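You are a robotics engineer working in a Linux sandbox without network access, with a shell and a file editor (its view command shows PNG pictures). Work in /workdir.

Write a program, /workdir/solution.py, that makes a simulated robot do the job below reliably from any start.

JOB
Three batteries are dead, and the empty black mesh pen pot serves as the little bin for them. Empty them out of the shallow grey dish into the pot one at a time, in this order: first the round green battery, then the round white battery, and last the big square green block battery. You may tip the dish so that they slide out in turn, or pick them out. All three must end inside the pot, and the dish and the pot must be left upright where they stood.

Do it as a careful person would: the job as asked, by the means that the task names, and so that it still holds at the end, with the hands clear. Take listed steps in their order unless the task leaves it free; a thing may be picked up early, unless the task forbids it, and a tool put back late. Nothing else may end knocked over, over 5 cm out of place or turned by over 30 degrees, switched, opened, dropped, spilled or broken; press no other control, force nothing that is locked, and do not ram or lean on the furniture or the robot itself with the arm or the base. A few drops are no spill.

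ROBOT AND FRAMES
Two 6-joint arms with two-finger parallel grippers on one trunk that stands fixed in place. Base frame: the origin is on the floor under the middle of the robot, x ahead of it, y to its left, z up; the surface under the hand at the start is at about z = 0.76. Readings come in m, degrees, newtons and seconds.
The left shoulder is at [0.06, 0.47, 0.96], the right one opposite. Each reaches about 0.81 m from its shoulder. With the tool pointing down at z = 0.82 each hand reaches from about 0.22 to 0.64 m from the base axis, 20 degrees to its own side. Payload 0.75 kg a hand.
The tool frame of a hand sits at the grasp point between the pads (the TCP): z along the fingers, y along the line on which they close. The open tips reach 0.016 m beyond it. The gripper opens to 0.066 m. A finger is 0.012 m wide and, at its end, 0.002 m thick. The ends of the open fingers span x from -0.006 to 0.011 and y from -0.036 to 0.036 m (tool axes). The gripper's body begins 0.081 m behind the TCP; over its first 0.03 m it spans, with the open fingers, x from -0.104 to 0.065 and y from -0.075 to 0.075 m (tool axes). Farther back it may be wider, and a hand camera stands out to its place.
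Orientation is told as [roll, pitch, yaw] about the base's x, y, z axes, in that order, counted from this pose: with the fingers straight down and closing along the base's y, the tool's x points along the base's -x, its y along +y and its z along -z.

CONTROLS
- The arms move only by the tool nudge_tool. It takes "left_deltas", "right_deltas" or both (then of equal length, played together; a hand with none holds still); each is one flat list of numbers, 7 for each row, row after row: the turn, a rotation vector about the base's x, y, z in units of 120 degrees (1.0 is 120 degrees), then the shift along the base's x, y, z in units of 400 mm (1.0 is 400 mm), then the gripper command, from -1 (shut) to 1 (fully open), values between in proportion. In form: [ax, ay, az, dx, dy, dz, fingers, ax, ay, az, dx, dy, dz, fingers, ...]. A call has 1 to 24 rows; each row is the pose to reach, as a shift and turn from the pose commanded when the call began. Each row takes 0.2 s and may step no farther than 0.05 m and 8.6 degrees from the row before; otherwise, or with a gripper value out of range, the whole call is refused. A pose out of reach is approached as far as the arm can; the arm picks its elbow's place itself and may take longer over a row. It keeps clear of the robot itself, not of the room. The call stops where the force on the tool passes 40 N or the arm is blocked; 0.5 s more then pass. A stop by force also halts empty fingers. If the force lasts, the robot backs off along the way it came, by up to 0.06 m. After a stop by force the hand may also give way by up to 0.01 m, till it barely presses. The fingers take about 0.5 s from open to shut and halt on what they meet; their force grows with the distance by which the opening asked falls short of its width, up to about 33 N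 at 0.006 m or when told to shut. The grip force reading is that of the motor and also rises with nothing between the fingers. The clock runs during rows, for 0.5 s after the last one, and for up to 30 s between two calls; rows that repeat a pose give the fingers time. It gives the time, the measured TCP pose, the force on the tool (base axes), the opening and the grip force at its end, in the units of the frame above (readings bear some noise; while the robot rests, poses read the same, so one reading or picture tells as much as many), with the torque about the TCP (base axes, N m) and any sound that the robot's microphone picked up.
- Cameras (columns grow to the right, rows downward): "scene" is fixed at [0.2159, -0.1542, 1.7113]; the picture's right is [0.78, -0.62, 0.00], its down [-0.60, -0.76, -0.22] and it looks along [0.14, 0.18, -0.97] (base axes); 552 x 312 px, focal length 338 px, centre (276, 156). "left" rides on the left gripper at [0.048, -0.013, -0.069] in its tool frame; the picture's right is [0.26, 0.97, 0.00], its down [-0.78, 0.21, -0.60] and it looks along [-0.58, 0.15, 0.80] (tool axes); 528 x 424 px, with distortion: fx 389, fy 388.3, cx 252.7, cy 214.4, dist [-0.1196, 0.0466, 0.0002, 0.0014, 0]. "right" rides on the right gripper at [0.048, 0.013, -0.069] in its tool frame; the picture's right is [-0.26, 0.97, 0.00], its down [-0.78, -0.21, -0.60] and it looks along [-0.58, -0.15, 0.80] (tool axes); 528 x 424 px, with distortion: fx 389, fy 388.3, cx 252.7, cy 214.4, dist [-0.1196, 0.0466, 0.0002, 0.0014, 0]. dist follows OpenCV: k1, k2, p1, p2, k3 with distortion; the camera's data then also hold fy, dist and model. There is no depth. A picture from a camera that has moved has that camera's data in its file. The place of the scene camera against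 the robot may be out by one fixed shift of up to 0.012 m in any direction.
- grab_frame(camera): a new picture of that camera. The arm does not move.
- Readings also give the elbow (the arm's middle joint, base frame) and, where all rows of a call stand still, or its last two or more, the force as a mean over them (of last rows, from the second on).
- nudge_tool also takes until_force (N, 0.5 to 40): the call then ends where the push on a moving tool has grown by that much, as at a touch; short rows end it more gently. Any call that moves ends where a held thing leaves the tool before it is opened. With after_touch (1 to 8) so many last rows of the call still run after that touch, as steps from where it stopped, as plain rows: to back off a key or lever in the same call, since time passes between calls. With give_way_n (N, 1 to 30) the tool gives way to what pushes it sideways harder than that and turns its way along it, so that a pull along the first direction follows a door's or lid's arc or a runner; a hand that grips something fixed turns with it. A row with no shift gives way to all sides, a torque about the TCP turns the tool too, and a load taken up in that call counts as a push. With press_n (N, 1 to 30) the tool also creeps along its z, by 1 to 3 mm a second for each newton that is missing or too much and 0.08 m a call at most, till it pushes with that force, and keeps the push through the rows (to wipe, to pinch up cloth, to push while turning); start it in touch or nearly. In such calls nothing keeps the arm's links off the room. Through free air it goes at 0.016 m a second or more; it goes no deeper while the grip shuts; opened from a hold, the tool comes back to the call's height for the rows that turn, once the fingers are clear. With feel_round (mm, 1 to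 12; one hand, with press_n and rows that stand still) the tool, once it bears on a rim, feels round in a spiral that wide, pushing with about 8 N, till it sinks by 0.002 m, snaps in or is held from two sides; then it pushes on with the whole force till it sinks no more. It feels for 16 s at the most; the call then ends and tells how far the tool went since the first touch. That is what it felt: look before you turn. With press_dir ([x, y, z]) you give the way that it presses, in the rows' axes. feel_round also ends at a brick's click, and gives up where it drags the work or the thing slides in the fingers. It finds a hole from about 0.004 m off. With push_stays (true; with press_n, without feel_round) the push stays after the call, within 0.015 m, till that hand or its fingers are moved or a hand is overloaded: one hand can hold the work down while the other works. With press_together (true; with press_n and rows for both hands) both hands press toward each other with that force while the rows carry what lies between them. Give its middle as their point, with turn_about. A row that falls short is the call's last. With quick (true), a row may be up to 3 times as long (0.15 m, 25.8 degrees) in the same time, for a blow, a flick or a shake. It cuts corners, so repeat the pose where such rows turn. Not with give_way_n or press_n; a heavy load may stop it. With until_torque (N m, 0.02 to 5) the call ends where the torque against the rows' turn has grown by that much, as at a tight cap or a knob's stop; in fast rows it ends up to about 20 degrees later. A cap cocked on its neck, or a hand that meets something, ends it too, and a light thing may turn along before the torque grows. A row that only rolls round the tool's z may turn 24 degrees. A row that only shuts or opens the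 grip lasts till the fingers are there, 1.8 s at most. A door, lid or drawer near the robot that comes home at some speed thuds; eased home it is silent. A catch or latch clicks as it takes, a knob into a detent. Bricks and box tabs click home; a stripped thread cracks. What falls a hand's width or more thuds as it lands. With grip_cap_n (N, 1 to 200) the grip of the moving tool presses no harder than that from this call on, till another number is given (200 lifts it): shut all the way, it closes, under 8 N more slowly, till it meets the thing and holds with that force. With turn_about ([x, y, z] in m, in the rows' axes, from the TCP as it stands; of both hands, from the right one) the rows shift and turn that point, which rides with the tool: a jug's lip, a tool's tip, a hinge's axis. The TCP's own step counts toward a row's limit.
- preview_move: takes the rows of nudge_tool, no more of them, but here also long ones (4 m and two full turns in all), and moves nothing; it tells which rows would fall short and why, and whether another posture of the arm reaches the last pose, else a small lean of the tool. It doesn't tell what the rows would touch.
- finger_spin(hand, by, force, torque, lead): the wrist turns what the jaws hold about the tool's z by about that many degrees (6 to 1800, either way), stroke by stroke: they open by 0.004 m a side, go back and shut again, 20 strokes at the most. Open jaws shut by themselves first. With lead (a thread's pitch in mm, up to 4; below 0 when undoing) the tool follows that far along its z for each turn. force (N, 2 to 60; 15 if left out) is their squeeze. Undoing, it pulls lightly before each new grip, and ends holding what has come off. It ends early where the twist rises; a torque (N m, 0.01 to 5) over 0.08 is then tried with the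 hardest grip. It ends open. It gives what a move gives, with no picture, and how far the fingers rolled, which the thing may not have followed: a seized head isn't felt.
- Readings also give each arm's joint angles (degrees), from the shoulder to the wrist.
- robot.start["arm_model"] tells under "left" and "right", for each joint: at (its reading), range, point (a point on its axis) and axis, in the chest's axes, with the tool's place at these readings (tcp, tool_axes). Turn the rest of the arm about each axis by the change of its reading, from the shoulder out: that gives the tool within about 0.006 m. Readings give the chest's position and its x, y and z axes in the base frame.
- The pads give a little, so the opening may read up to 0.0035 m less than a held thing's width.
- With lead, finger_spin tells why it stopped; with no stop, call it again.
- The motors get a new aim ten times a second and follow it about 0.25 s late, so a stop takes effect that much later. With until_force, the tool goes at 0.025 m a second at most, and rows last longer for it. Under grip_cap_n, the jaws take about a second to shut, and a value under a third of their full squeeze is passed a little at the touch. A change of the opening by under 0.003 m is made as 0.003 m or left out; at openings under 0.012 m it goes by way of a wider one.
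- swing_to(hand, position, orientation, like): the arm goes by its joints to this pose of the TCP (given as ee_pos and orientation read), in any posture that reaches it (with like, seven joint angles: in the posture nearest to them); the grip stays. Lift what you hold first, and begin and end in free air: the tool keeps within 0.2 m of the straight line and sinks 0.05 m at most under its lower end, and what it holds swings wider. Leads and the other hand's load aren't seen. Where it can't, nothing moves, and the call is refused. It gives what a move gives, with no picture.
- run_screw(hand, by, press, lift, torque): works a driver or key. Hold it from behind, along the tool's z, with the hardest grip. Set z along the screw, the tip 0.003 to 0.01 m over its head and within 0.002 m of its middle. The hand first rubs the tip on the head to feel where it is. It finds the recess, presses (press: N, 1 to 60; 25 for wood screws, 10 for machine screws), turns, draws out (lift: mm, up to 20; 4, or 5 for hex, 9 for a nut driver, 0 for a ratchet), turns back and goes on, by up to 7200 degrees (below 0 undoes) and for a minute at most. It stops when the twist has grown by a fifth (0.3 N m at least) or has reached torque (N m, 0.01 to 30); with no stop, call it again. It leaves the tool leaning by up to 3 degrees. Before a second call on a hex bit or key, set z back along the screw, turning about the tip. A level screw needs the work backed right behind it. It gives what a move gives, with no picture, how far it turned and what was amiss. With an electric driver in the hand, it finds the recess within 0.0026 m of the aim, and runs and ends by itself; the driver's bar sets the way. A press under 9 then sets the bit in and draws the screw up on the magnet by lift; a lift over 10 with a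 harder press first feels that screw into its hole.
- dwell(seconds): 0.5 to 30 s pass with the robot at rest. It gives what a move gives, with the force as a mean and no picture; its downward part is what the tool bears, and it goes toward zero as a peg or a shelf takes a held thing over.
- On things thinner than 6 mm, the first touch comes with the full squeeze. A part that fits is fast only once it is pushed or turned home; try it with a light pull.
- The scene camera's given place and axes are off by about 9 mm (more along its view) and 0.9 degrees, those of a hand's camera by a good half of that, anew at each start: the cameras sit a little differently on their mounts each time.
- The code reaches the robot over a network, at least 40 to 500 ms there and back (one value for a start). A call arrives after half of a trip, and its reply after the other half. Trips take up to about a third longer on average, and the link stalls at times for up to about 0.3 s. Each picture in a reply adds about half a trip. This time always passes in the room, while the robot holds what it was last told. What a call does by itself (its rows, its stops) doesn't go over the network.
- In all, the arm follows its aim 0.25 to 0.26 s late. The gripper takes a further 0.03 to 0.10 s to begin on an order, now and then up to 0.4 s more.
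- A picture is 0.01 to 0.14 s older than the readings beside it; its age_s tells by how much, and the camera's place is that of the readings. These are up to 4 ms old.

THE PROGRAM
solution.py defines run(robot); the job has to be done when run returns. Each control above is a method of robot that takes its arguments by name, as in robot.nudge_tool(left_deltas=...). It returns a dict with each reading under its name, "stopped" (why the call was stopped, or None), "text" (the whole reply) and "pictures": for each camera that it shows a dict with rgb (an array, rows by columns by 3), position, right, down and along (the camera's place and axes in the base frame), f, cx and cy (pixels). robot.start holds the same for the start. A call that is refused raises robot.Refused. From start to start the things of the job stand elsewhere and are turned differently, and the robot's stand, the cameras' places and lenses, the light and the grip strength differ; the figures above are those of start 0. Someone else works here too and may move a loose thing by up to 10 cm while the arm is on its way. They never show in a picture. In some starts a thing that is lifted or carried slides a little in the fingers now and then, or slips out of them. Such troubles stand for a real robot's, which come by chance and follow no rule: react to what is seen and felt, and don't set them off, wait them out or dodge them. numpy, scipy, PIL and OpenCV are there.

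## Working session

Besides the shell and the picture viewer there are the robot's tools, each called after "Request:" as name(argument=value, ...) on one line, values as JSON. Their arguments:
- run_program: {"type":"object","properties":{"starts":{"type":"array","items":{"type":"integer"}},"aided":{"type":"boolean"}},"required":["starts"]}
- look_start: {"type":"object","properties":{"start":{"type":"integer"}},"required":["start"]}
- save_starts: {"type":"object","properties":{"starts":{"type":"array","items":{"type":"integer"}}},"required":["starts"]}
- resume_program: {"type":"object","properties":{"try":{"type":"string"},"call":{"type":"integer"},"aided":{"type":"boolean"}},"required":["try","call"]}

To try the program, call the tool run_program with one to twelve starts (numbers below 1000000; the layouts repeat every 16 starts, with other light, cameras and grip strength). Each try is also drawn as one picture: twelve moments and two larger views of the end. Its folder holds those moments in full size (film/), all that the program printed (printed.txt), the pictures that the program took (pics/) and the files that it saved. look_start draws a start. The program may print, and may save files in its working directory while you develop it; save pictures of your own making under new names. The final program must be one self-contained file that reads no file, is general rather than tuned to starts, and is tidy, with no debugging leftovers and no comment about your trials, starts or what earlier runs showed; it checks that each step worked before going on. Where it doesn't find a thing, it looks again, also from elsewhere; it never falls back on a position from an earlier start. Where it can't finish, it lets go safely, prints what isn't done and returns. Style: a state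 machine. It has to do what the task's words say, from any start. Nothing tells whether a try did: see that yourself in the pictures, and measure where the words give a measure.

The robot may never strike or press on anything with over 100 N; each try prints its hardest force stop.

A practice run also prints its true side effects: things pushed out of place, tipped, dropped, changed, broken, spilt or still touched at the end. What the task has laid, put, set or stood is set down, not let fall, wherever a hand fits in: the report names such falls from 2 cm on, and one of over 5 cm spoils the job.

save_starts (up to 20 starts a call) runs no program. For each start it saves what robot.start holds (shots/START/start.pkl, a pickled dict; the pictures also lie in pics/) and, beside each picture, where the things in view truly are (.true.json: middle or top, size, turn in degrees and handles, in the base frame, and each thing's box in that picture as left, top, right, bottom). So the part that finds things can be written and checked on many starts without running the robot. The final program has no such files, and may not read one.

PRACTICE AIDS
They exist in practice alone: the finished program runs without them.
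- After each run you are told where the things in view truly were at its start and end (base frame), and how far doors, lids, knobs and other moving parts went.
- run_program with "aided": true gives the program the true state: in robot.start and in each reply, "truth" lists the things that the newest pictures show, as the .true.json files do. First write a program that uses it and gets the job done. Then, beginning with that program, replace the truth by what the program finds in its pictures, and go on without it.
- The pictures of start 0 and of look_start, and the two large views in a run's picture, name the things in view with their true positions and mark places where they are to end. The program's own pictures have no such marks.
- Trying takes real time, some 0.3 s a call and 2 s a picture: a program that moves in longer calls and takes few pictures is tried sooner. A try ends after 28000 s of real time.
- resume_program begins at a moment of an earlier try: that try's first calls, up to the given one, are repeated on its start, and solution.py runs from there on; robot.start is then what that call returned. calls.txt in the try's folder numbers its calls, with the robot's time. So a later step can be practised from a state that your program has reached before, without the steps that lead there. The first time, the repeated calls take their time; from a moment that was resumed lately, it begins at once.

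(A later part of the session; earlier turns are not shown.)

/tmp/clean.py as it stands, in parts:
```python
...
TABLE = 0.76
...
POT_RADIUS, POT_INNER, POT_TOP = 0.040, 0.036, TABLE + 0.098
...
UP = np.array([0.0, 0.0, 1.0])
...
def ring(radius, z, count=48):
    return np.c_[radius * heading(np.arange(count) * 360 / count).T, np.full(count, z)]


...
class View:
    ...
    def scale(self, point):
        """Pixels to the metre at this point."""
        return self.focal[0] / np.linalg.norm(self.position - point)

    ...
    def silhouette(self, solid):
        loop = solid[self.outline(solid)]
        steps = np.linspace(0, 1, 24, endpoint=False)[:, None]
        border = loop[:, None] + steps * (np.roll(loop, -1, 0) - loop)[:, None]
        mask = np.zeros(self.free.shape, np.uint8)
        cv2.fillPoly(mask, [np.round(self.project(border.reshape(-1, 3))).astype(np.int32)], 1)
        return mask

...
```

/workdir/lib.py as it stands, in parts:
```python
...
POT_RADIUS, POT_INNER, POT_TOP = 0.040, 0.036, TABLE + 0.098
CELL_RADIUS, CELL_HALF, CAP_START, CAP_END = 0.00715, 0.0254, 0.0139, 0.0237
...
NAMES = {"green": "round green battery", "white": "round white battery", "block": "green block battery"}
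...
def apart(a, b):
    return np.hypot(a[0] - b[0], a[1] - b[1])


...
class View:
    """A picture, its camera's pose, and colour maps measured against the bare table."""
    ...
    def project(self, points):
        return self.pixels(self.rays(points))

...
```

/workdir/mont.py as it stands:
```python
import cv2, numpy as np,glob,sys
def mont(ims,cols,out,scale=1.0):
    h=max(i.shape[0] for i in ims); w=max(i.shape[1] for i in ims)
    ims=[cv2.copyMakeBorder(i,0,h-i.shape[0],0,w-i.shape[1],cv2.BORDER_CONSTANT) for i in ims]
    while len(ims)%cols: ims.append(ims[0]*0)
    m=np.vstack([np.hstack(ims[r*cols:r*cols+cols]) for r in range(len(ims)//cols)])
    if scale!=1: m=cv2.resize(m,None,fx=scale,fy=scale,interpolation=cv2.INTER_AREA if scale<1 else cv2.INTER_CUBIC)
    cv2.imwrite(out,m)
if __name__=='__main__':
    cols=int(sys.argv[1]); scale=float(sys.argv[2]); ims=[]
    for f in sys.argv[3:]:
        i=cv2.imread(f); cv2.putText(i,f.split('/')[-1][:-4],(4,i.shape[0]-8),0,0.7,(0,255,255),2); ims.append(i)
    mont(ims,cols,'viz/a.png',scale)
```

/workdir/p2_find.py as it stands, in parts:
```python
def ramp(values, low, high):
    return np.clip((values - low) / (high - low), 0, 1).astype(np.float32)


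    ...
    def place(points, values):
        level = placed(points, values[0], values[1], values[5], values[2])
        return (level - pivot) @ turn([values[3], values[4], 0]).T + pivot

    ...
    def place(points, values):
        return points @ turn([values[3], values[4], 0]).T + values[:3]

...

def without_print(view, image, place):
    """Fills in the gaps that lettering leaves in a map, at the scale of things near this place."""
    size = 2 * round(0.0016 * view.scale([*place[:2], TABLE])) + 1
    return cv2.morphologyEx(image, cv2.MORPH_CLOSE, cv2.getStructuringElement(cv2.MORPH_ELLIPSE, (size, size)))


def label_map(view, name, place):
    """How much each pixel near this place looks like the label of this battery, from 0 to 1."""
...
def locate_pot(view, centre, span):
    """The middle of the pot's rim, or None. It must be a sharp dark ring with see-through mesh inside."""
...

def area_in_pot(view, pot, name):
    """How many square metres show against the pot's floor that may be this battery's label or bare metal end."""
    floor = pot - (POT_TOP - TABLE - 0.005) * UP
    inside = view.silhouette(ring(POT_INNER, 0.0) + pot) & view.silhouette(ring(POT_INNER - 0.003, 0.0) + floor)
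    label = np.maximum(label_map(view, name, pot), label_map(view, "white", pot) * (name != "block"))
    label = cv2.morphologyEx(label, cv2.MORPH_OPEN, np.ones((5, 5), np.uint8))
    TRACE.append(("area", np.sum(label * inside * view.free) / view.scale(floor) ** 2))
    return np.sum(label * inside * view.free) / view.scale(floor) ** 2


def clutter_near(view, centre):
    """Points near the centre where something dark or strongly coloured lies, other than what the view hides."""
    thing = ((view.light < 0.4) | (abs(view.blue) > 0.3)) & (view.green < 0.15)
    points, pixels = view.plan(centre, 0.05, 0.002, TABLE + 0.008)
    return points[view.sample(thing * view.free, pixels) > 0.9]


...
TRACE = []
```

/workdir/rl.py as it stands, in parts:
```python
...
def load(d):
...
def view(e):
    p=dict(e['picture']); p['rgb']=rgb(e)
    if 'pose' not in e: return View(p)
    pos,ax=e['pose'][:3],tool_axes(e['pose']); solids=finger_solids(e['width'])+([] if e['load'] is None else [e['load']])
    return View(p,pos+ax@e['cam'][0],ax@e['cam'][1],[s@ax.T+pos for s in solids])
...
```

View /workdir/viz/a.png

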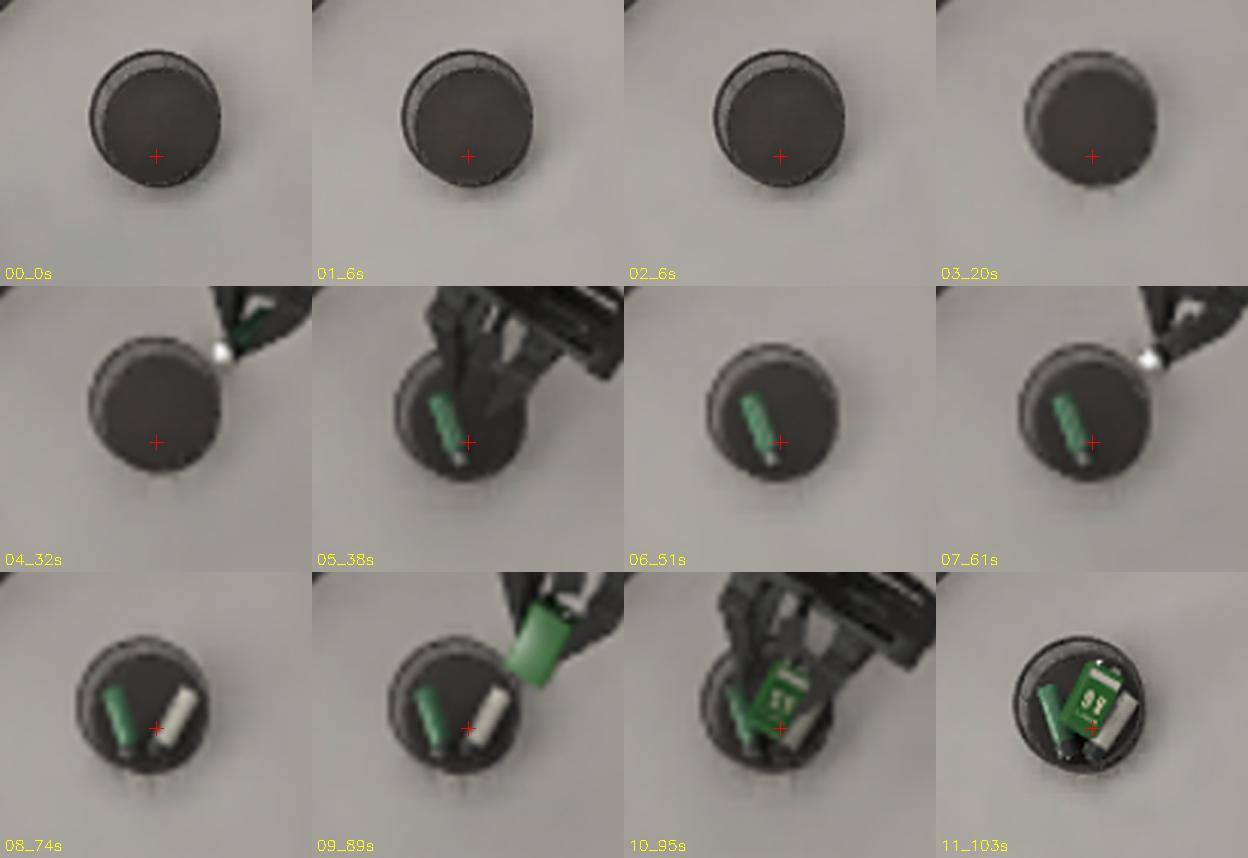

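View /workdir/viz/b.png

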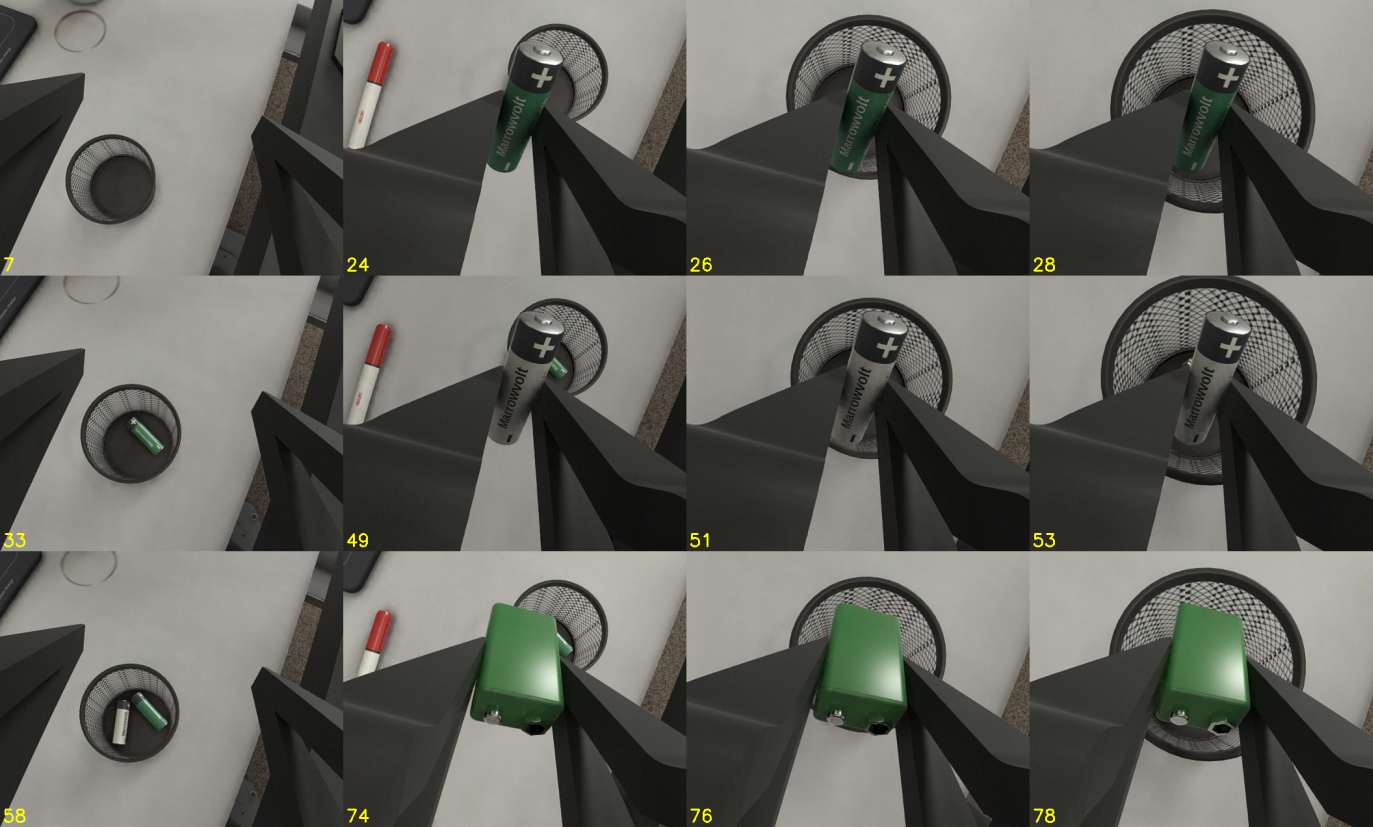

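Request:
run_program(starts=[212,213,214,215,1216,2217,3218,4219,5220,6221,7222,8223])

```text
start 212: the program ran to its end; ended at 100 s after 72 calls; force stops 0; side effects: none; picture: runs/018_start212/film.png
truly, at the start (base frame, m): green rechargeable battery middle [0.469, 0.09, 0.77], turned -90.0 degrees; pen pot middle [0.357, -0.103, 0.809], turned 119.0 degrees; white rechargeable battery middle [0.469, 0.053, 0.77], turned -90.0 degrees; block battery middle [0.484, 0.012, 0.787], turned 39.0 degrees; battery dish middle [0.47, 0.05, 0.766], turned -90.0 degrees; marker pen middle [0.565, -0.15, 0.769], turned -82.0 degrees; usb stick middle [0.57, 0.01, 0.764], turned -70.0 degrees
truly, at the end (base frame, m): green rechargeable battery middle [0.375, -0.101, 0.771], turned -166.0 degrees; pen pot middle [0.356, -0.106, 0.809], turned 120.0 degrees; white rechargeable battery middle [0.341, -0.111, 0.771], turned 17.0 degrees; block battery middle [0.358, -0.097, 0.779], turned 15.0 degrees
truly, parts that move: racing game case lid turns from 0 (shut) to 115 (open) degrees: 115 at the start, 115 to 115 on the way, 115 at the end; puzzle game case lid turns from 0 (shut) to 115 (open) degrees: 108 at the start, 108 to 108 on the way, 108 at the end; microphone talk button slides from 0 (shut) to 1 (open) mm: -0 at the start, -0 to -0 on the way, -0 at the end
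The round green battery is in the pot.
The round white battery is in the pot.
The green block battery is in the pot.

start 213: the program ran to its end; ended at 97 s after 70 calls; force stops 0; side effects: none; picture: runs/018_start213/film.png
truly, at the start (base frame, m): green rechargeable battery middle [0.469, 0.188, 0.77], turned -90.0 degrees; pen pot middle [0.369, -0.118, 0.809], turned 152.0 degrees; white rechargeable battery middle [0.469, 0.151, 0.77], turned -90.0 degrees; block battery middle [0.482, 0.102, 0.787], turned -90.0 degrees; marker pen middle [0.565, -0.05, 0.769], turned -82.0 degrees; battery dish middle [0.47, 0.15, 0.766], turned -90.0 degrees; usb stick middle [0.57, 0.11, 0.764], turned -70.0 degrees
truly, at the end (base frame, m): green rechargeable battery middle [0.382, -0.13, 0.771], turned 141.0 degrees; pen pot middle [0.367, -0.118, 0.809], turned 152.0 degrees; white rechargeable battery middle [0.349, -0.112, 0.771], turned -14.0 degrees; block battery middle [0.359, -0.12, 0.79], turned 15.0 degrees; mug middle [0.58, -0.43, 0.807], turned -120.0 degrees
truly, parts that move: racing game case lid turns from 0 (shut) to 115 (open) degrees: 115 at the start, 115 to 115 on the way, 115 at the end; puzzle game case lid turns from 0 (shut) to 115 (open) degrees: 108 at the start, 108 to 108 on the way, 108 at the end; microphone talk button slides from 0 (shut) to 1 (open) mm: -0 at the start, -0 to -0 on the way, -0 at the end
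The round green battery is in the pot.
The round white battery is in the pot.
The green block battery is in the pot.

start 214: the program ran to its end; ended at 264 s after 167 calls; force stops 0; side effects: none; picture: runs/018_start214/film.png
truly, at the start (base frame, m): green rechargeable battery middle [0.419, 0.14, 0.77], turned -90.0 degrees; pen pot middle [0.326, -0.145, 0.809], turned -171.0 degrees; white rechargeable battery middle [0.419, 0.103, 0.77], turned -90.0 degrees; block battery middle [0.446, 0.07, 0.787], turned -150.0 degrees; battery dish middle [0.42, 0.1, 0.766], turned -90.0 degrees; marker pen middle [0.515, -0.1, 0.769], turned -82.0 degrees; usb stick middle [0.52, 0.06, 0.764], turned -70.0 degrees; racing game disc middle [0.56, 0.285, 0.764], turned -113.0 degrees
truly, at the end (base frame, m): green rechargeable battery middle [0.327, -0.163, 0.789], turned 29.0 degrees; pen pot middle [0.325, -0.144, 0.809], turned -170.0 degrees; white rechargeable battery middle [0.314, -0.118, 0.789], turned 7.0 degrees; block battery middle [0.326, -0.13, 0.791], turned 22.0 degrees; mug middle [0.53, -0.48, 0.807], turned -120.0 degrees
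truly, parts that move: racing game case lid turns from 0 (shut) to 115 (open) degrees: 115 at the start, 115 to 115 on the way, 115 at the end; puzzle game case lid turns from 0 (shut) to 115 (open) degrees: 108 at the start, 108 to 108 on the way, 108 at the end; microphone talk button slides from 0 (shut) to 1 (open) mm: -0 at the start, -0 to -0 on the way, -0 at the end; laptop control key slides from 0 (shut) to 1 (open) mm: -0 at the start, -0 to -0 on the way, -0 at the end; laptop shift key slides from 0 (shut) to 1 (open) mm: -0 at the start, -0 to -0 on the way, -0 at the end; laptop caps lock key slides from 0 (shut) to 1 (open) mm: -0 at the start, -0 to -0 on the way, -0 at the end; laptop tab key slides from 0 (shut) to 1 (open) mm: -0 at the start, -0 to -0 on the way, -0 at the end; laptop function key slides from 0 (shut) to 1 (open) mm: -0 at the start, -0 to -0 on the way, -0 at the end
The round green battery is in the pot.
The round white battery does not show in the pot, but was let go over it and is not on the table.
The green block battery is in the pot.

start 215: the program ran to its end; ended at 125 s after 73 calls; force stops 0; side effects: none; picture: runs/018_start215/film.png
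truly, at the start (base frame, m): green rechargeable battery middle [0.419, 0.14, 0.77], turned -90.0 degrees; pen pot middle [0.356, -0.197, 0.809], turned -97.0 degrees; white rechargeable battery middle [0.419, 0.103, 0.77], turned -90.0 degrees; block battery middle [0.42, 0.062, 0.787], turned -90.0 degrees; battery dish middle [0.42, 0.1, 0.766], turned -90.0 degrees; usb stick middle [0.52, 0.06, 0.764], turned -70.0 degrees; racing game disc middle [0.56, 0.285, 0.764], turned -113.0 degrees; racing game case middle [0.564, 0.285, 0.764], turned -93.0 degrees; marker pen middle [0.515, -0.1, 0.769], turned -82.0 degrees; racing game case lid middle [0.659, 0.28, 0.83], turned to 115.0 degrees (shut 0.0, open 115.0)
truly, at the end (base frame, m): green rechargeable battery middle [0.375, -0.194, 0.771], turned -176.0 degrees; pen pot middle [0.355, -0.196, 0.809], turned -97.0 degrees; white rechargeable battery middle [0.342, -0.209, 0.771], turned -134.0 degrees; block battery middle [0.351, -0.186, 0.78], turned 14.0 degrees; mug middle [0.53, -0.48, 0.807], turned -120.0 degrees
truly, parts that move: racing game case lid turns from 0 (shut) to 115 (open) degrees: 115 at the start, 115 to 115 on the way, 115 at the end; puzzle game case lid turns from 0 (shut) to 115 (open) degrees: 108 at the start, 108 to 108 on the way, 108 at the end; microphone talk button slides from 0 (shut) to 1 (open) mm: -0 at the start, -0 to -0 on the way, -0 at the end
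The round green battery is in the pot.
The round white battery is in the pot.
The green block battery is in the pot.

start 1216: the program ran to its end; ended at 108 s after 72 calls; force stops 0; side effects: none; picture: runs/018_start1216/film.png
truly, at the start (base frame, m): green rechargeable battery middle [0.469, 0.19, 0.77], turned -90.0 degrees; pen pot middle [0.386, -0.158, 0.809], turned -106.0 degrees; white rechargeable battery middle [0.469, 0.153, 0.77], turned -90.0 degrees; block battery middle [0.47, 0.112, 0.787], turned -90.0 degrees; marker pen middle [0.565, -0.05, 0.769], turned -82.0 degrees; battery dish middle [0.47, 0.15, 0.766], turned -90.0 degrees; usb stick middle [0.57, 0.11, 0.764], turned -70.0 degrees
truly, at the end (base frame, m): green rechargeable battery middle [0.405, -0.155, 0.771], turned -178.0 degrees; pen pot middle [0.385, -0.156, 0.809], turned -106.0 degrees; white rechargeable battery middle [0.369, -0.162, 0.771], turned 16.0 degrees; block battery middle [0.383, -0.152, 0.78], turned 9.0 degrees
truly, parts that move: racing game case lid turns from 0 (shut) to 115 (open) degrees: 115 at the start, 115 to 115 on the way, 115 at the end; puzzle game case lid turns from 0 (shut) to 115 (open) degrees: 108 at the start, 108 to 108 on the way, 108 at the end; microphone talk button slides from 0 (shut) to 1 (open) mm: -0 at the start, -0 to -0 on the way, -0 at the end
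The round green battery is in the pot.
The round white battery is in the pot.
The green block battery is in the pot.

start 2217: the program ran to its end; ended at 116 s after 72 calls; force stops 0; side effects: none; picture: runs/018_start2217/film.png
truly, at the start (base frame, m): green rechargeable battery middle [0.469, 0.09, 0.77], turned -90.0 degrees; pen pot middle [0.358, -0.114, 0.809], turned -45.0 degrees; white rechargeable battery middle [0.469, 0.053, 0.77], turned -90.0 degrees; block battery middle [0.47, 0.012, 0.787], turned -90.0 degrees; battery dish middle [0.47, 0.05, 0.766], turned -90.0 degrees; marker pen middle [0.565, -0.15, 0.769], turned -82.0 degrees; usb stick middle [0.57, 0.01, 0.764], turned -70.0 degrees; racing game disc middle [0.61, 0.235, 0.764], turned -113.0 degrees; racing game case middle [0.614, 0.235, 0.764], turned -93.0 degrees
truly, at the end (base frame, m): green rechargeable battery middle [0.377, -0.115, 0.771], turned -175.0 degrees; pen pot middle [0.358, -0.117, 0.809], turned -45.0 degrees; white rechargeable battery middle [0.364, -0.136, 0.78], turned 101.0 degrees; block battery middle [0.346, -0.112, 0.789], turned -127.0 degrees
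truly, parts that move: racing game case lid turns from 0 (shut) to 115 (open) degrees: 115 at the start, 115 to 115 on the way, 115 at the end; puzzle game case lid turns from 0 (shut) to 115 (open) degrees: 108 at the start, 108 to 108 on the way, 108 at the end; microphone talk button slides from 0 (shut) to 1 (open) mm: -0 at the start, -0 to -0 on the way, -0 at the end
The round green battery is in the pot.
The round white battery is in the pot.
The green block battery is in the pot.

start 3218: the program ran to its end; ended at 103 s after 71 calls; force stops 0; side effects: none; picture: runs/018_start3218/film.png
truly, at the start (base frame, m): green rechargeable battery middle [0.469, 0.09, 0.77], turned -90.0 degrees; pen pot middle [0.357, -0.097, 0.809], turned 138.0 degrees; white rechargeable battery middle [0.469, 0.053, 0.77], turned -90.0 degrees; block battery middle [0.488, -0.001, 0.787], turned 171.0 degrees; marker pen middle [0.565, -0.15, 0.769], turned -82.0 degrees; battery dish middle [0.47, 0.05, 0.766], turned -90.0 degrees; usb stick middle [0.57, 0.01, 0.764], turned -70.0 degrees
truly, at the end (base frame, m): green rechargeable battery middle [0.368, -0.083, 0.771], turned -127.0 degrees; pen pot middle [0.356, -0.098, 0.809], turned 137.0 degrees; white rechargeable battery middle [0.357, -0.118, 0.771], turned -89.0 degrees; block battery middle [0.346, -0.1, 0.786], turned -119.0 degrees
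truly, parts that move: racing game case lid turns from 0 (shut) to 115 (open) degrees: 115 at the start, 115 to 115 on the way, 115 at the end; puzzle game case lid turns from 0 (shut) to 115 (open) degrees: 108 at the start, 108 to 108 on the way, 108 at the end; microphone talk button slides from 0 (shut) to 1 (open) mm: -0 at the start, -0 to -0 on the way, -0 at the end
The round green battery is in the pot.
The round white battery is in the pot.
The green block battery is in the pot.

start 4219: the program ran to its end; ended at 103 s after 70 calls; force stops 0; side effects: none; picture: runs/018_start4219/film.png
truly, at the start (base frame, m): green rechargeable battery middle [0.419, 0.142, 0.77], turned -90.0 degrees; pen pot middle [0.339, -0.191, 0.809], turned 86.0 degrees; white rechargeable battery middle [0.419, 0.105, 0.77], turned -90.0 degrees; block battery middle [0.451, 0.052, 0.787], turned 88.0 degrees; marker pen middle [0.515, -0.1, 0.769], turned -82.0 degrees; battery dish middle [0.42, 0.099, 0.766], turned -90.0 degrees; usb stick middle [0.52, 0.06, 0.764], turned -70.0 degrees; racing game disc middle [0.56, 0.285, 0.764], turned -113.0 degrees; racing game case middle [0.564, 0.285, 0.764], turned -93.0 degrees; battery charger middle [0.67, -0.04, 0.773], turned -90.0 degrees; racing game case lid middle [0.659, 0.28, 0.83], turned to 115.0 degrees (shut 0.0, open 115.0); gamepad charging plate middle [0.64, -0.27, 0.766], turned -90.0 degrees
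truly, at the end (base frame, m): green rechargeable battery middle [0.326, -0.204, 0.771], turned -153.0 degrees; pen pot middle [0.34, -0.198, 0.809], turned 86.0 degrees; white rechargeable battery middle [0.355, -0.199, 0.771], turned 170.0 degrees; block battery middle [0.334, -0.196, 0.784], turned 2.0 degrees; mug middle [0.53, -0.48, 0.807], turned -120.0 degrees; puzzle game disc middle [0.552, 0.432, 0.764], turned -84.0 degrees
truly, parts that move: racing game case lid turns from 0 (shut) to 115 (open) degrees: 115 at the start, 115 to 115 on the way, 115 at the end; puzzle game case lid turns from 0 (shut) to 115 (open) degrees: 108 at the start, 108 to 108 on the way, 108 at the end; microphone talk button slides from 0 (shut) to 1 (open) mm: -0 at the start, -0 to -0 on the way, -0 at the end
The round green battery is in the pot.
The round white battery is in the pot.
The green block battery is in the pot.

start 5220: the program ran to its end; ended at 118 s after 74 calls; force stops 0; side effects: none; picture: runs/018_start5220/film.png
truly, at the start (base frame, m): green rechargeable battery middle [0.469, 0.09, 0.77], turned -90.0 degrees; pen pot middle [0.357, -0.103, 0.809], turned 119.0 degrees; white rechargeable battery middle [0.469, 0.053, 0.77], turned -90.0 degrees; block battery middle [0.484, 0.012, 0.787], turned 39.0 degrees; battery dish middle [0.47, 0.05, 0.766], turned -90.0 degrees; marker pen middle [0.565, -0.15, 0.769], turned -82.0 degrees
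truly, at the end (base frame, m): green rechargeable battery middle [0.336, -0.099, 0.771], turned 170.0 degrees; pen pot middle [0.355, -0.102, 0.809], turned 120.0 degrees; white rechargeable battery middle [0.372, -0.102, 0.771], turned 4.0 degrees; block battery middle [0.363, -0.104, 0.786], turned -96.0 degrees
truly, parts that move: racing game case lid turns from 0 (shut) to 115 (open) degrees: 115 at the start, 115 to 115 on the way, 115 at the end; microphone talk button slides from 0 (shut) to 1 (open) mm: -0 at the start, -0 to -0 on the way, -0 at the end; puzzle game case lid turns from 0 (shut) to 115 (open) degrees: 108 at the start, 108 to 108 on the way, 108 at the end
The round green battery is in the pot.
The round white battery is in the pot.
The green block battery is in the pot.

start 6221: the program ran to its end; ended at 101 s after 71 calls; force stops 0; side effects: none; picture: runs/018_start6221/film.png
truly, at the start (base frame, m): green rechargeable battery middle [0.419, 0.14, 0.77], turned -90.0 degrees; pen pot middle [0.366, -0.135, 0.809], turned 179.0 degrees; white rechargeable battery middle [0.419, 0.103, 0.77], turned -90.0 degrees; block battery middle [0.445, 0.059, 0.787], turned -120.0 degrees; marker pen middle [0.515, -0.1, 0.769], turned -82.0 degrees; battery dish middle [0.42, 0.1, 0.766], turned -90.0 degrees; usb stick middle [0.52, 0.06, 0.764], turned -70.0 degrees; battery charger middle [0.67, -0.04, 0.773], turned -90.0 degrees; gamepad charging plate middle [0.64, -0.27, 0.766], turned -90.0 degrees
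truly, at the end (base frame, m): green rechargeable battery middle [0.36, -0.148, 0.771], turned 66.0 degrees; pen pot middle [0.368, -0.13, 0.809], turned 179.0 degrees; white rechargeable battery middle [0.386, -0.124, 0.771], turned -162.0 degrees; block battery middle [0.37, -0.121, 0.786], turned 16.0 degrees; mug middle [0.53, -0.48, 0.807], turned -120.0 degrees
truly, parts that move: racing game case lid turns from 0 (shut) to 115 (open) degrees: 115 at the start, 115 to 115 on the way, 115 at the end; puzzle game case lid turns from 0 (shut) to 115 (open) degrees: 108 at the start, 108 to 108 on the way, 108 at the end; microphone talk button slides from 0 (shut) to 1 (open) mm: -0 at the start, -0 to -0 on the way, -0 at the end
The round green battery is in the pot.
The round white battery is in the pot.
The green block battery is in the pot.

start 7222: the program ran to its end; ended at 122 s after 72 calls; force stops 0; side effects: none; picture: runs/018_start7222/film.png
truly, at the start (base frame, m): green rechargeable battery middle [0.419, 0.14, 0.77], turned -90.0 degrees; pen pot middle [0.326, -0.145, 0.809], turned -171.0 degrees; white rechargeable battery middle [0.419, 0.103, 0.77], turned -90.0 degrees; block battery middle [0.446, 0.07, 0.787], turned -150.0 degrees; marker pen middle [0.515, -0.1, 0.769], turned -82.0 degrees; battery dish middle [0.42, 0.1, 0.766], turned -90.0 degrees; usb stick middle [0.52, 0.06, 0.764], turned -70.0 degrees; racing game disc middle [0.56, 0.285, 0.764], turned -113.0 degrees; racing game case middle [0.564, 0.285, 0.764], turned -93.0 degrees; battery charger middle [0.67, -0.04, 0.773], turned -90.0 degrees; racing game case lid middle [0.659, 0.28, 0.83], turned to 115.0 degrees (shut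 0.0, open 115.0); gamepad charging plate middle [0.64, -0.27, 0.766], turned -90.0 degrees
truly, at the end (base frame, m): green rechargeable battery middle [0.341, -0.145, 0.771], turned -166.0 degrees; pen pot middle [0.326, -0.145, 0.809], turned -170.0 degrees; white rechargeable battery middle [0.325, -0.163, 0.779], turned -80.0 degrees; block battery middle [0.308, -0.138, 0.788], turned 38.0 degrees; mug middle [0.53, -0.48, 0.807], turned -120.0 degrees; puzzle game disc middle [0.552, 0.432, 0.764], turned -84.0 degrees
truly, parts that move: racing game case lid turns from 0 (shut) to 115 (open) degrees: 115 at the start, 115 to 115 on the way, 115 at the end; puzzle game case lid turns from 0 (shut) to 115 (open) degrees: 108 at the start, 108 to 108 on the way, 108 at the end; microphone talk button slides from 0 (shut) to 1 (open) mm: -0 at the start, -0 to -0 on the way, -0 at the end
The round green battery is in the pot.
The round white battery is in the pot.
The green block battery is in the pot.

start 8223: the program ran to its end; ended at 139 s after 83 calls; force stops 0; side effects: none; picture: runs/018_start8223/film.png
truly, at the start (base frame, m): green rechargeable battery middle [0.469, 0.09, 0.77], turned -90.0 degrees; pen pot middle [0.445, -0.095, 0.809], turned -88.0 degrees; white rechargeable battery middle [0.469, 0.053, 0.77], turned -90.0 degrees; block battery middle [0.49, 0.01, 0.787], turned 69.0 degrees; battery dish middle [0.47, 0.05, 0.766], turned -90.0 degrees; marker pen middle [0.565, -0.15, 0.769], turned -82.0 degrees; usb stick middle [0.57, 0.01, 0.764], turned -70.0 degrees; racing game disc middle [0.61, 0.235, 0.764], turned -113.0 degrees; racing game case middle [0.614, 0.235, 0.764], turned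 -93.0 degrees; racing game case lid middle [0.709, 0.23, 0.83], turned to 115.0 degrees (shut 0.0, open 115.0)
truly, at the end (base frame, m): green rechargeable battery middle [0.435, -0.085, 0.771], turned -57.0 degrees; pen pot middle [0.445, -0.1, 0.809], turned -88.0 degrees; white rechargeable battery middle [0.447, -0.107, 0.778], turned 33.0 degrees; block battery middle [0.447, -0.107, 0.794], turned -161.0 degrees
truly, parts that move: racing game case lid turns from 0 (shut) to 115 (open) degrees: 115 at the start, 115 to 115 on the way, 115 at the end; puzzle game case lid turns from 0 (shut) to 115 (open) degrees: 108 at the start, 108 to 108 on the way, 108 at the end; microphone talk button slides from 0 (shut) to 1 (open) mm: -0 at the start, -0 to -0 on the way, -0 at the end
Setback: the battery slipped out of the fingers.
The round green battery is in the pot.
The round white battery is in the pot.
The green block battery is in the pot.
```

```bash
cd /workdir; ls runs/018_start214/pics | grep png | tr '\n' ' '; python3 - <<'E'
import cv2,sys,glob,json,numpy as np
from mont import mont
ims=[]
for f in sorted(glob.glob('runs/018_start214/pics/*_left.png')):
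    j=json.load(open(f[:-3]+'json'))
    n=int(f.split('/')[-1][:3])
    if n in range(30,72):
        i=cv2.imread(f); cv2.putText(i,str(n),(4,i.shape[0]-8),0,0.9,(0,255,255),2); ims.append(i)
mont(ims,4,'viz/b.png',0.65)
E
```

```text
000_left.png 000_right.png 000_scene.png 004_scene.png 005_scene.png 007_left.png 010_left.png 013_left.png 016_left.png 018_left.png 023_left.png 025_left.png 027_left.png 032_left.png 035_left.png 038_left.png 041_left.png 043_left.png 049_left.png 052_left.png 054_left.png 059_left.png 061_left.png 063_left.png 066_left.png 068_left.png 071_left.png 075_right.png 078_right.png 080_right.png 084_left.png 087_left.png 089_left.png 093_right.png 095_right.png 098_right.png 100_right.png 102_right.png 105_right.png 107_right.png 110_right.png 112_right.png 116_left.png 119_right.png 122_right.png 124_right.png 128_left.png 130_left.png 132_left.png 134_left.png 137_left.png 139_left.png 141_left.png 145_right.png 147_right.png 149_right.png 151_right.png 154_right.png 156_right.png 158_right.png 162_left.png 164_left.png 166_left.png 168_left.png 170_left.png 173_left.png 176_left.png 178_left.png 180_left.png 186_left.png 188_left.png 190_left.png 194_left.png 
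```

View /workdir/viz/b.png

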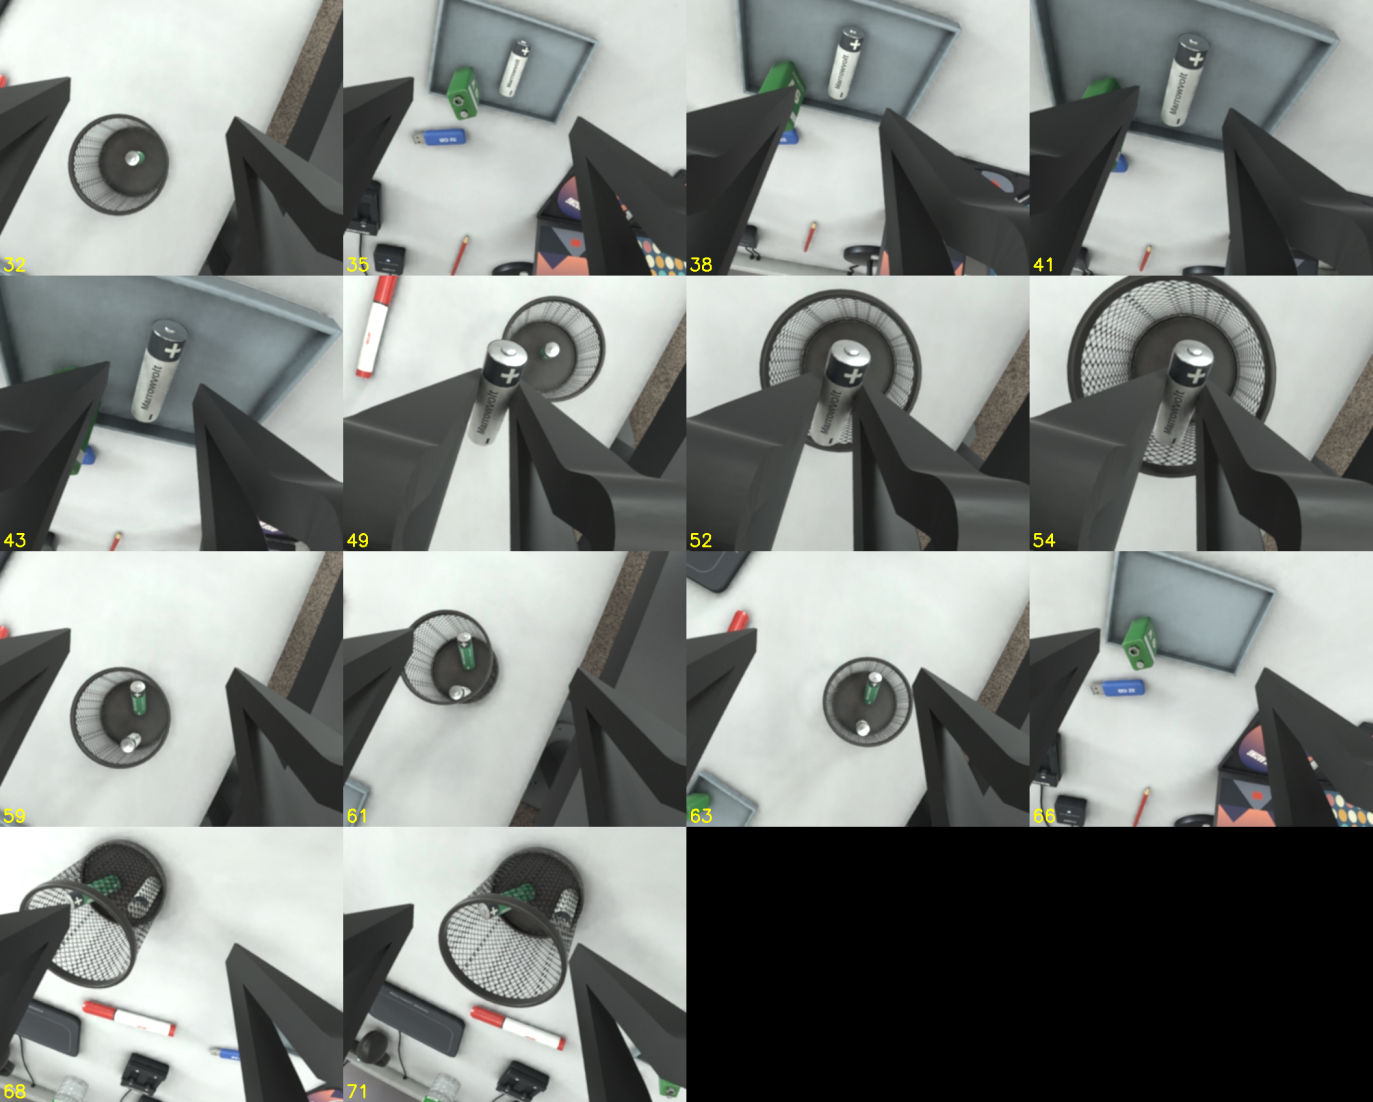

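```bash
cd /workdir; cat t_potall.py; cat rl.py; ls runs | wc -l; ls runs/*/log.pkl | wc -l; cat runs/018_start214/pics/059_left.json
```

```text
from rl import *
from multiprocessing import Pool
def one(d):
    L,D=load(d); out=[]
    for k,e in L:
        if k=='picture' and 'pose' in e:
            st=e['state']['name'].upper()
            if st in('APPROACH','CARRY') or (st in('FIND_BATTERY','FIND_DISH') and e['call']%3): continue
            v=view(e); ray=v.axes[:,2]; c=v.position+ray*(POT_TOP-v.position[2])/ray[2]
            t=np.array(e['T']['pot']['centre']); TRACE.clear(); p=locate_pot(v,c,.14)
            for _,((s,_,f),) in TRACE:
                out.append((apart(f.values,t)<.03 and abs(f.values[2]-POT_TOP)<.03,round(float(f.share),2),round(float(f.seen),2),round(s,2),d[-3:],e['call'],st,p is not None))
    return out
if __name__=='__main__':
    R=sum(Pool(2).map(one,sorted(sum((glob.glob(g) for g in sys.argv[1].split(',')),[]))),[])
    print(len(R)); print('true low',[r[1:] for r in sorted(R) if r[0] and r[1]<.85 and r[6] in('CHECK','FIND_POT')])
    print('false high',[r[1:] for r in sorted(R) if not r[0] and r[1]>.4 and r[2]>.25])
from lib import *
import pickle,glob,sys
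np.set_printoptions(precision=1,suppress=True,linewidth=200)
KEY={'green rechargeable battery':'green','white rechargeable battery':'white','block battery':'block','battery dish':'dish','pen pot':'pot'}
def load(d):
    D=pickle.load(open(d+'/log.pkl','rb')); L=D['log']; T={KEY.get(t['name'],t['name']):t for t in D['truth'] or []}
    pics=[e for k,e in L if k=='picture']
    for e,n in zip(pics,pics[1:]+[None]):
        e['fits']=D['trace'][e['trace']:n['trace'] if n else None]
        e['visible']=[KEY.get(t['name'],t['name']) for t in e['truth'] or []]
        T={**T,**{KEY.get(t['name'],t['name']):t for t in e['truth'] or []}}; e['T']=T
    st=None
    for k,e in reversed(L):
        if k=='state': st=e
        else: e['state']=st
    return L,D
def rgb(e): return cv2.imdecode(e['picture']['rgb'],1)
def view(e):
    p=dict(e['picture']); p['rgb']=rgb(e)
    if 'pose' not in e: return View(p)
    pos,ax=e['pose'][:3],tool_axes(e['pose']); solids=finger_solids(e['width'])+([] if e['load'] is None else [e['load']])
    return View(p,pos+ax@e['cam'][0],ax@e['cam'][1],[s@ax.T+pos for s in solids])
def fitstr(fits):
    out=[]
    for n,t in fits:
        if np.isscalar(t): out.append('area %.0f'%(t*1e6))
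        elif not t: out.append(n+' -')
        else:
            s,h,f=max(t,key=lambda x:x[0]+x[2][3]); out.append('%s %.2f/%.2f/%.2f'%(n,s,f[2],f[3]))
    return ' '.join(out)
89
62
{"position": [0.301, -0.1628, 1.0563], "right": [-0.9114, -0.4113, -0.0173], "down": [-0.4097, 0.9103, -0.0597], "along": [0.0403, -0.0474, -0.9981], "f": 389.0, "cx": 252.7, "cy": 214.4, "fy": 388.3, "dist": [-0.1196, 0.0466, 0.0002, 0.0014, 0], "model": "radial", "age_s": 0.037}
```

```bash
cd /workdir; cat p1_vision.py p2_find.py p3_arm.py p4_plan.py p5_job.py > lib.py; cat > t_inpot.py <<'E'
# dataset of looks into the pot from above, with what truly lay in it
from rl import *
import json
from multiprocessing import Pool
def crop(v,pot,im):
    return dict(view=v,pot=pot,im=im)
def dev(d):
    L,D=load(d); out=[]
    for k,e in L:
        if k=='picture' and 'pose' in e and e['load'] is None and e['state']['name'].upper() in('CHECK','FIND_POT'):
            v=view(e); t=np.array(e['T']['pot']['centre']); p=locate_pot(v,np.r_[t[:2],POT_TOP],.06)
            if p is None: continue
            inside=tuple(n for n in NAMES if n in e['T'] and apart(e['T'][n]['centre'],t)<.036 and e['T'][n]['centre'][2]<POT_TOP)
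            out.append(dict(run=d[5:],call=e['call'],inside=inside,pot=p,picture=e['picture'],pos=v.position,axes=v.axes,free=np.packbits(v.free>0)))
    return out
def clean(d):
    out=[]; n_in=0; last=None
    for f in sorted(glob.glob(d+'/pics/*_left.json')):
        j=json.load(open(f)); n=int(f.split('/')[-1][:3])
        if n==0 or j['along'][2]>-0.97: continue
        im=cv2.imread(f[:-4]+'png')[...,::-1].copy(); v=View(dict(j,rgb=im))
        ray=v.axes[:,2]; c=v.position+ray*(POT_TOP-v.position[2])/ray[2]
        if not 0.16<v.position[2]-POT_TOP<0.25: continue
        p=locate_pot(v,c,.1)
        if p is None: continue
        px=v.project(p[None])[0]
        if px[1]<190: continue
        out.append(dict(run=d[5:],call=n,inside=None,pot=p,picture=dict(j,rgb=cv2.imencode('.png',im)[1]),pos=v.position,axes=v.axes,free=np.packbits(v.free>0)))
    return out
if __name__=='__main__':
    R=sum(Pool(2).map(dev,sorted(x[:-8] for x in glob.glob('runs/01[0-6]*/log.pkl')+glob.glob('runs/009*/log.pkl'))),[])
    C=sum(Pool(2).map(clean,sorted(glob.glob('runs/01[78]_*'))),[])
    pickle.dump(R+C,open('inpot.pkl','wb')); print(len(R),len(C))
    from itertools import groupby
    for r,g in groupby(C,lambda e:e['run']): print(r,[e['call'] for e in g],end='; ')
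E
time python3 t_inpot.py 2>&1 | tail -20
```

```text
229 83
017_start200 [7, 33, 59, 86]; 017_start201 [7, 32, 85]; 017_start202 [7, 33, 59]; 017_start203 [7, 33, 58, 83]; 017_start204 [7, 32]; 017_start205 [7, 33, 58, 85]; 017_start206 [7, 32, 86]; 017_start207 [7, 34, 61, 86]; 017_start208 [7, 34, 89]; 017_start209 [7, 33, 58, 83]; 017_start210 [7, 33, 58, 86]; 017_start211 [7, 32, 59]; 018_start1216 [7, 33, 87]; 018_start212 [7, 32, 59, 85]; 018_start213 [7, 32, 57, 82]; 018_start214 [7, 32, 59, 63]; 018_start215 [8, 36, 90]; 018_start2217 [7, 33, 87]; 018_start3218 [7, 33, 60, 86]; 018_start4219 [7, 33, 58, 83]; 018_start5220 [7, 33]; 018_start6221 [7, 33, 58, 85]; 018_start7222 [7, 33, 59]; 018_start8223 [7, 49, 75, 102]; 
real	0m16.303s
user	0m30.069s
sys	0m0.762s
```

```bash
cd /workdir; cat > t_inpot2.py <<'E'
from rl import *
from itertools import groupby
R=pickle.load(open('inpot.pkl','rb'))
CL={}
def lab(e):
    if e['inside'] is not None: return len(e['inside'])
    c=e['call']; s=e['run']
    if s.endswith('8223'): return [7,49,75,102].index(c)
    return 0 if c<12 else 1 if c<45 else 2 if c<70 else 3
def V(e):
    p=dict(e['picture']); p['rgb']=cv2.imdecode(p['rgb'],1); v=View(p,e['pos'],e['axes'])
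    v.free=np.unpackbits(e['free'])[:v.free.size].reshape(v.free.shape).astype(np.float32); return v
def new(view,pot,name,lo=0.75,hi=0.9,size=0.004):
    floor = pot - (POT_TOP - TABLE - 0.005) * UP
    mouth = view.silhouette(ring(POT_INNER, 0.0) + pot)
    bottom = view.silhouette(ring(POT_INNER - 0.003, 0.0) + floor)
    half = view.silhouette(np.vstack([ring(POT_INNER - 0.003, z) for z in (0,0.05)]) + floor)
    k=2*round(size/2*view.scale(floor))+1
    solid=cv2.morphologyEx(view.light,cv2.MORPH_OPEN,cv2.getStructuringElement(cv2.MORPH_ELLIPSE,(k,k)))
    wall=mouth*half*(1-bottom)*view.free
    return solid,wall,np.sum(ramp(solid,lo,hi)*wall)/view.scale(floor)**2
if __name__=='__main__':
    rows=[]
    for e in R:
        v=V(e); n=lab(e); e['n']=n
        e['old']=[area_in_pot(v,e['pot'],x)*1e6 for x in NAMES]
        s,w,a=new(v,e['pot'],'white'); e['wall']=a*1e6; e['wmax']=(s*w).max()
    print('empty: old white max',max(e['old'][1] for e in R if e['n']==0),'wall pct',np.percentile([e['wall'] for e in R if e['n']==0],[50,90,99,100]),'wmax',np.percentile([e['wmax'] for e in R if e['n']==0],[10,50,90,99,100]).round(2).tolist())
    G={1:[],2:[],3:[]}; N=[]
    for r,g in groupby(R,lambda e:e['run']):
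        g=list(g); base={}
        for e in g:
            n=e['n']
            if n-1 in base:
                b=base[n-1]; G[n].append((round(e['old'][n-1]-b['old'][n-1]),round(e['wall']-b['wall']),r,e['call']))
            if n in base and n<3:
                b=base[n]; N.append((round(e['old'][n]-b['old'][n]),round(e['wall']-b['wall']),n,r,e['call']))
            base.setdefault(n,e)
    for n in G: print(n,len(G[n]),sorted(G[n])[:9])
    print('null',len(N),sorted(N)[-5:],sorted(N,key=lambda x:x[1])[-4:])
E
python3 t_inpot2.py
```

```text
empty: old white max 0.0 wall pct [0.  0.  2.5 5.4] wmax [0.52, 0.66, 0.75, 0.78, 0.81]
1 101 [(77, 0, '017_start207', 34), (141, 0, '015_start175', 47), (142, 0, '014_start145', 60), (143, 0, '009_start130', 30), (146, 0, '014_start145', 41), (147, 0, '018_start213', 32), (149, 0, '014_start145', 56), (155, 0, '009_start130', 28), (178, 0, '018_start214', 32)]
2 80 [(-21, 162, '018_start214', 63), (60, 93, '018_start214', 59), (100, 22, '014_start145', 102), (369, 7, '018_start213', 57), (382, -1, '016_start164', 85), (389, 30, '015_start161', 126), (390, 26, '014_start145', 100), (397, 19, '014_start145', 98), (398, 11, '014_start145', 81)]
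3 38 [(569, 2, '012_start148', 112), (900, 0, '013_start151', 158), (905, -14, '014_start150', 122), (1020, 0, '016_start173', 129), (1024, 0, '017_start207', 86), (1064, 4, '014_start157', 120), (1074, 0, '015_start175', 123), (1079, -1, '018_start3218', 86), (1083, 24, '015_start147', 189)]
null 96 [(4, 0, 1, '014_start157', 58), (4, 20, 2, '015_start147', 147), (5, 0, 1, '014_start147', 185), (8, 0, 1, '014_start145', 60), (34, 16, 1, '009_start130', 32)] [(1, 39, 2, '015_start147', 149), (3, 40, 2, '015_start147', 133), (3, 42, 2, '015_start147', 165), (1, 69, 2, '018_start214', 63)]
```

```bash
cd /workdir; python3 - <<'E'
def sub(fn, pairs):
    p=open(fn).read()
    for old,new in pairs:
        assert p.count(old)==1,(fn,old,p.count(old))
        p=p.replace(old,new)
    open(fn,'w').write(p)
p=open('p2_find.py').read()
a=p.index('def area_in_pot'); b=p.index('def clutter_near')
new='''def area_in_pot(view, pot, name):
    """How many square metres show inside the pot that may be this battery's label or bare metal end."""
    floor = ring(POT_INNER - 0.003, TABLE + 0.005 - POT_TOP) + pot
    label = np.maximum(label_map(view, name, pot), label_map(view, "white", pot) * (name != "block"))
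    label = cv2.morphologyEx(label, cv2.MORPH_OPEN, np.ones((5, 5), np.uint8)) * view.silhouette(floor)
    if name != "block":
        # Against the wall, only a solid bright spot differs from the table that shows through the mesh.
        bright = ramp(cv2.morphologyEx(view.light, cv2.MORPH_OPEN, disc(view, 0.002, pot)), 0.75, 0.9)
        label = np.maximum(label, bright * view.silhouette(np.vstack([floor, floor + 2 * CELL_HALF * UP])))
    label *= view.silhouette(ring(POT_INNER, 0.0) + pot) * view.free
    TRACE.append(("area", label.sum() / view.scale(floor.mean(0)) ** 2))
    return label.sum() / view.scale(floor.mean(0)) ** 2


'''
p=p[:a]+new+p[b:]
open('p2_find.py','w').write(p)
sub('p2_find.py',[('''def without_print(view, image, place):
    """Fills in the gaps that lettering leaves in a map, at the scale of things near this place."""
    size = 2 * round(0.0016 * view.scale([*place[:2], TABLE])) + 1
    return cv2.morphologyEx(image, cv2.MORPH_CLOSE, cv2.getStructuringElement(cv2.MORPH_ELLIPSE, (size, size)))
''','''def disc(view, radius, place):
    """A round kernel of this radius, at the scale of things on the table near this place."""
    size = 2 * round(radius * view.scale([*place[:2], TABLE])) + 1
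    return cv2.getStructuringElement(cv2.MORPH_ELLIPSE, (size, size))


def without_print(view, image, place):
    """Fills in the gaps that lettering leaves in a map near this place."""
    return cv2.morphologyEx(image, cv2.MORPH_CLOSE, disc(view, 0.0016, place))
''')])
E
cat p1_vision.py p2_find.py p3_arm.py p4_plan.py p5_job.py > lib.py; python3 t_inpot2.py
```

```text
empty: old white max 6.064107191826983 wall pct [0.  0.  2.5 5.4] wmax [0.52, 0.66, 0.75, 0.78, 0.81]
1 101 [(77, 0, '017_start207', 34), (141, 0, '015_start175', 47), (143, 0, '009_start130', 30), (144, 0, '014_start145', 60), (147, 0, '014_start145', 41), (147, 0, '018_start213', 32), (149, 0, '014_start145', 56), (155, 0, '009_start130', 28), (178, 0, '018_start214', 32)]
2 80 [(121, 22, '014_start145', 102), (145, 162, '018_start214', 63), (154, 93, '018_start214', 59), (377, -1, '016_start164', 85), (377, 7, '018_start213', 57), (410, 11, '014_start145', 81), (417, 19, '014_start145', 98), (418, 26, '014_start145', 100), (429, 2, '012_start145', 129)]
3 38 [(569, 2, '012_start148', 112), (900, 0, '013_start151', 158), (905, -14, '014_start150', 122), (1020, 0, '016_start173', 129), (1024, 0, '017_start207', 86), (1064, 4, '014_start157', 120), (1074, 0, '015_start175', 123), (1079, -1, '018_start3218', 86), (1083, 24, '015_start147', 189)]
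null 96 [(4, 0, 1, '014_start157', 58), (4, 20, 2, '015_start147', 147), (9, 0, 1, '014_start145', 60), (25, 28, 1, '014_start153', 74), (50, 16, 1, '009_start130', 32)] [(1, 39, 2, '015_start147', 149), (3, 40, 2, '015_start147', 133), (3, 42, 2, '015_start147', 165), (1, 69, 2, '018_start214', 63)]
```

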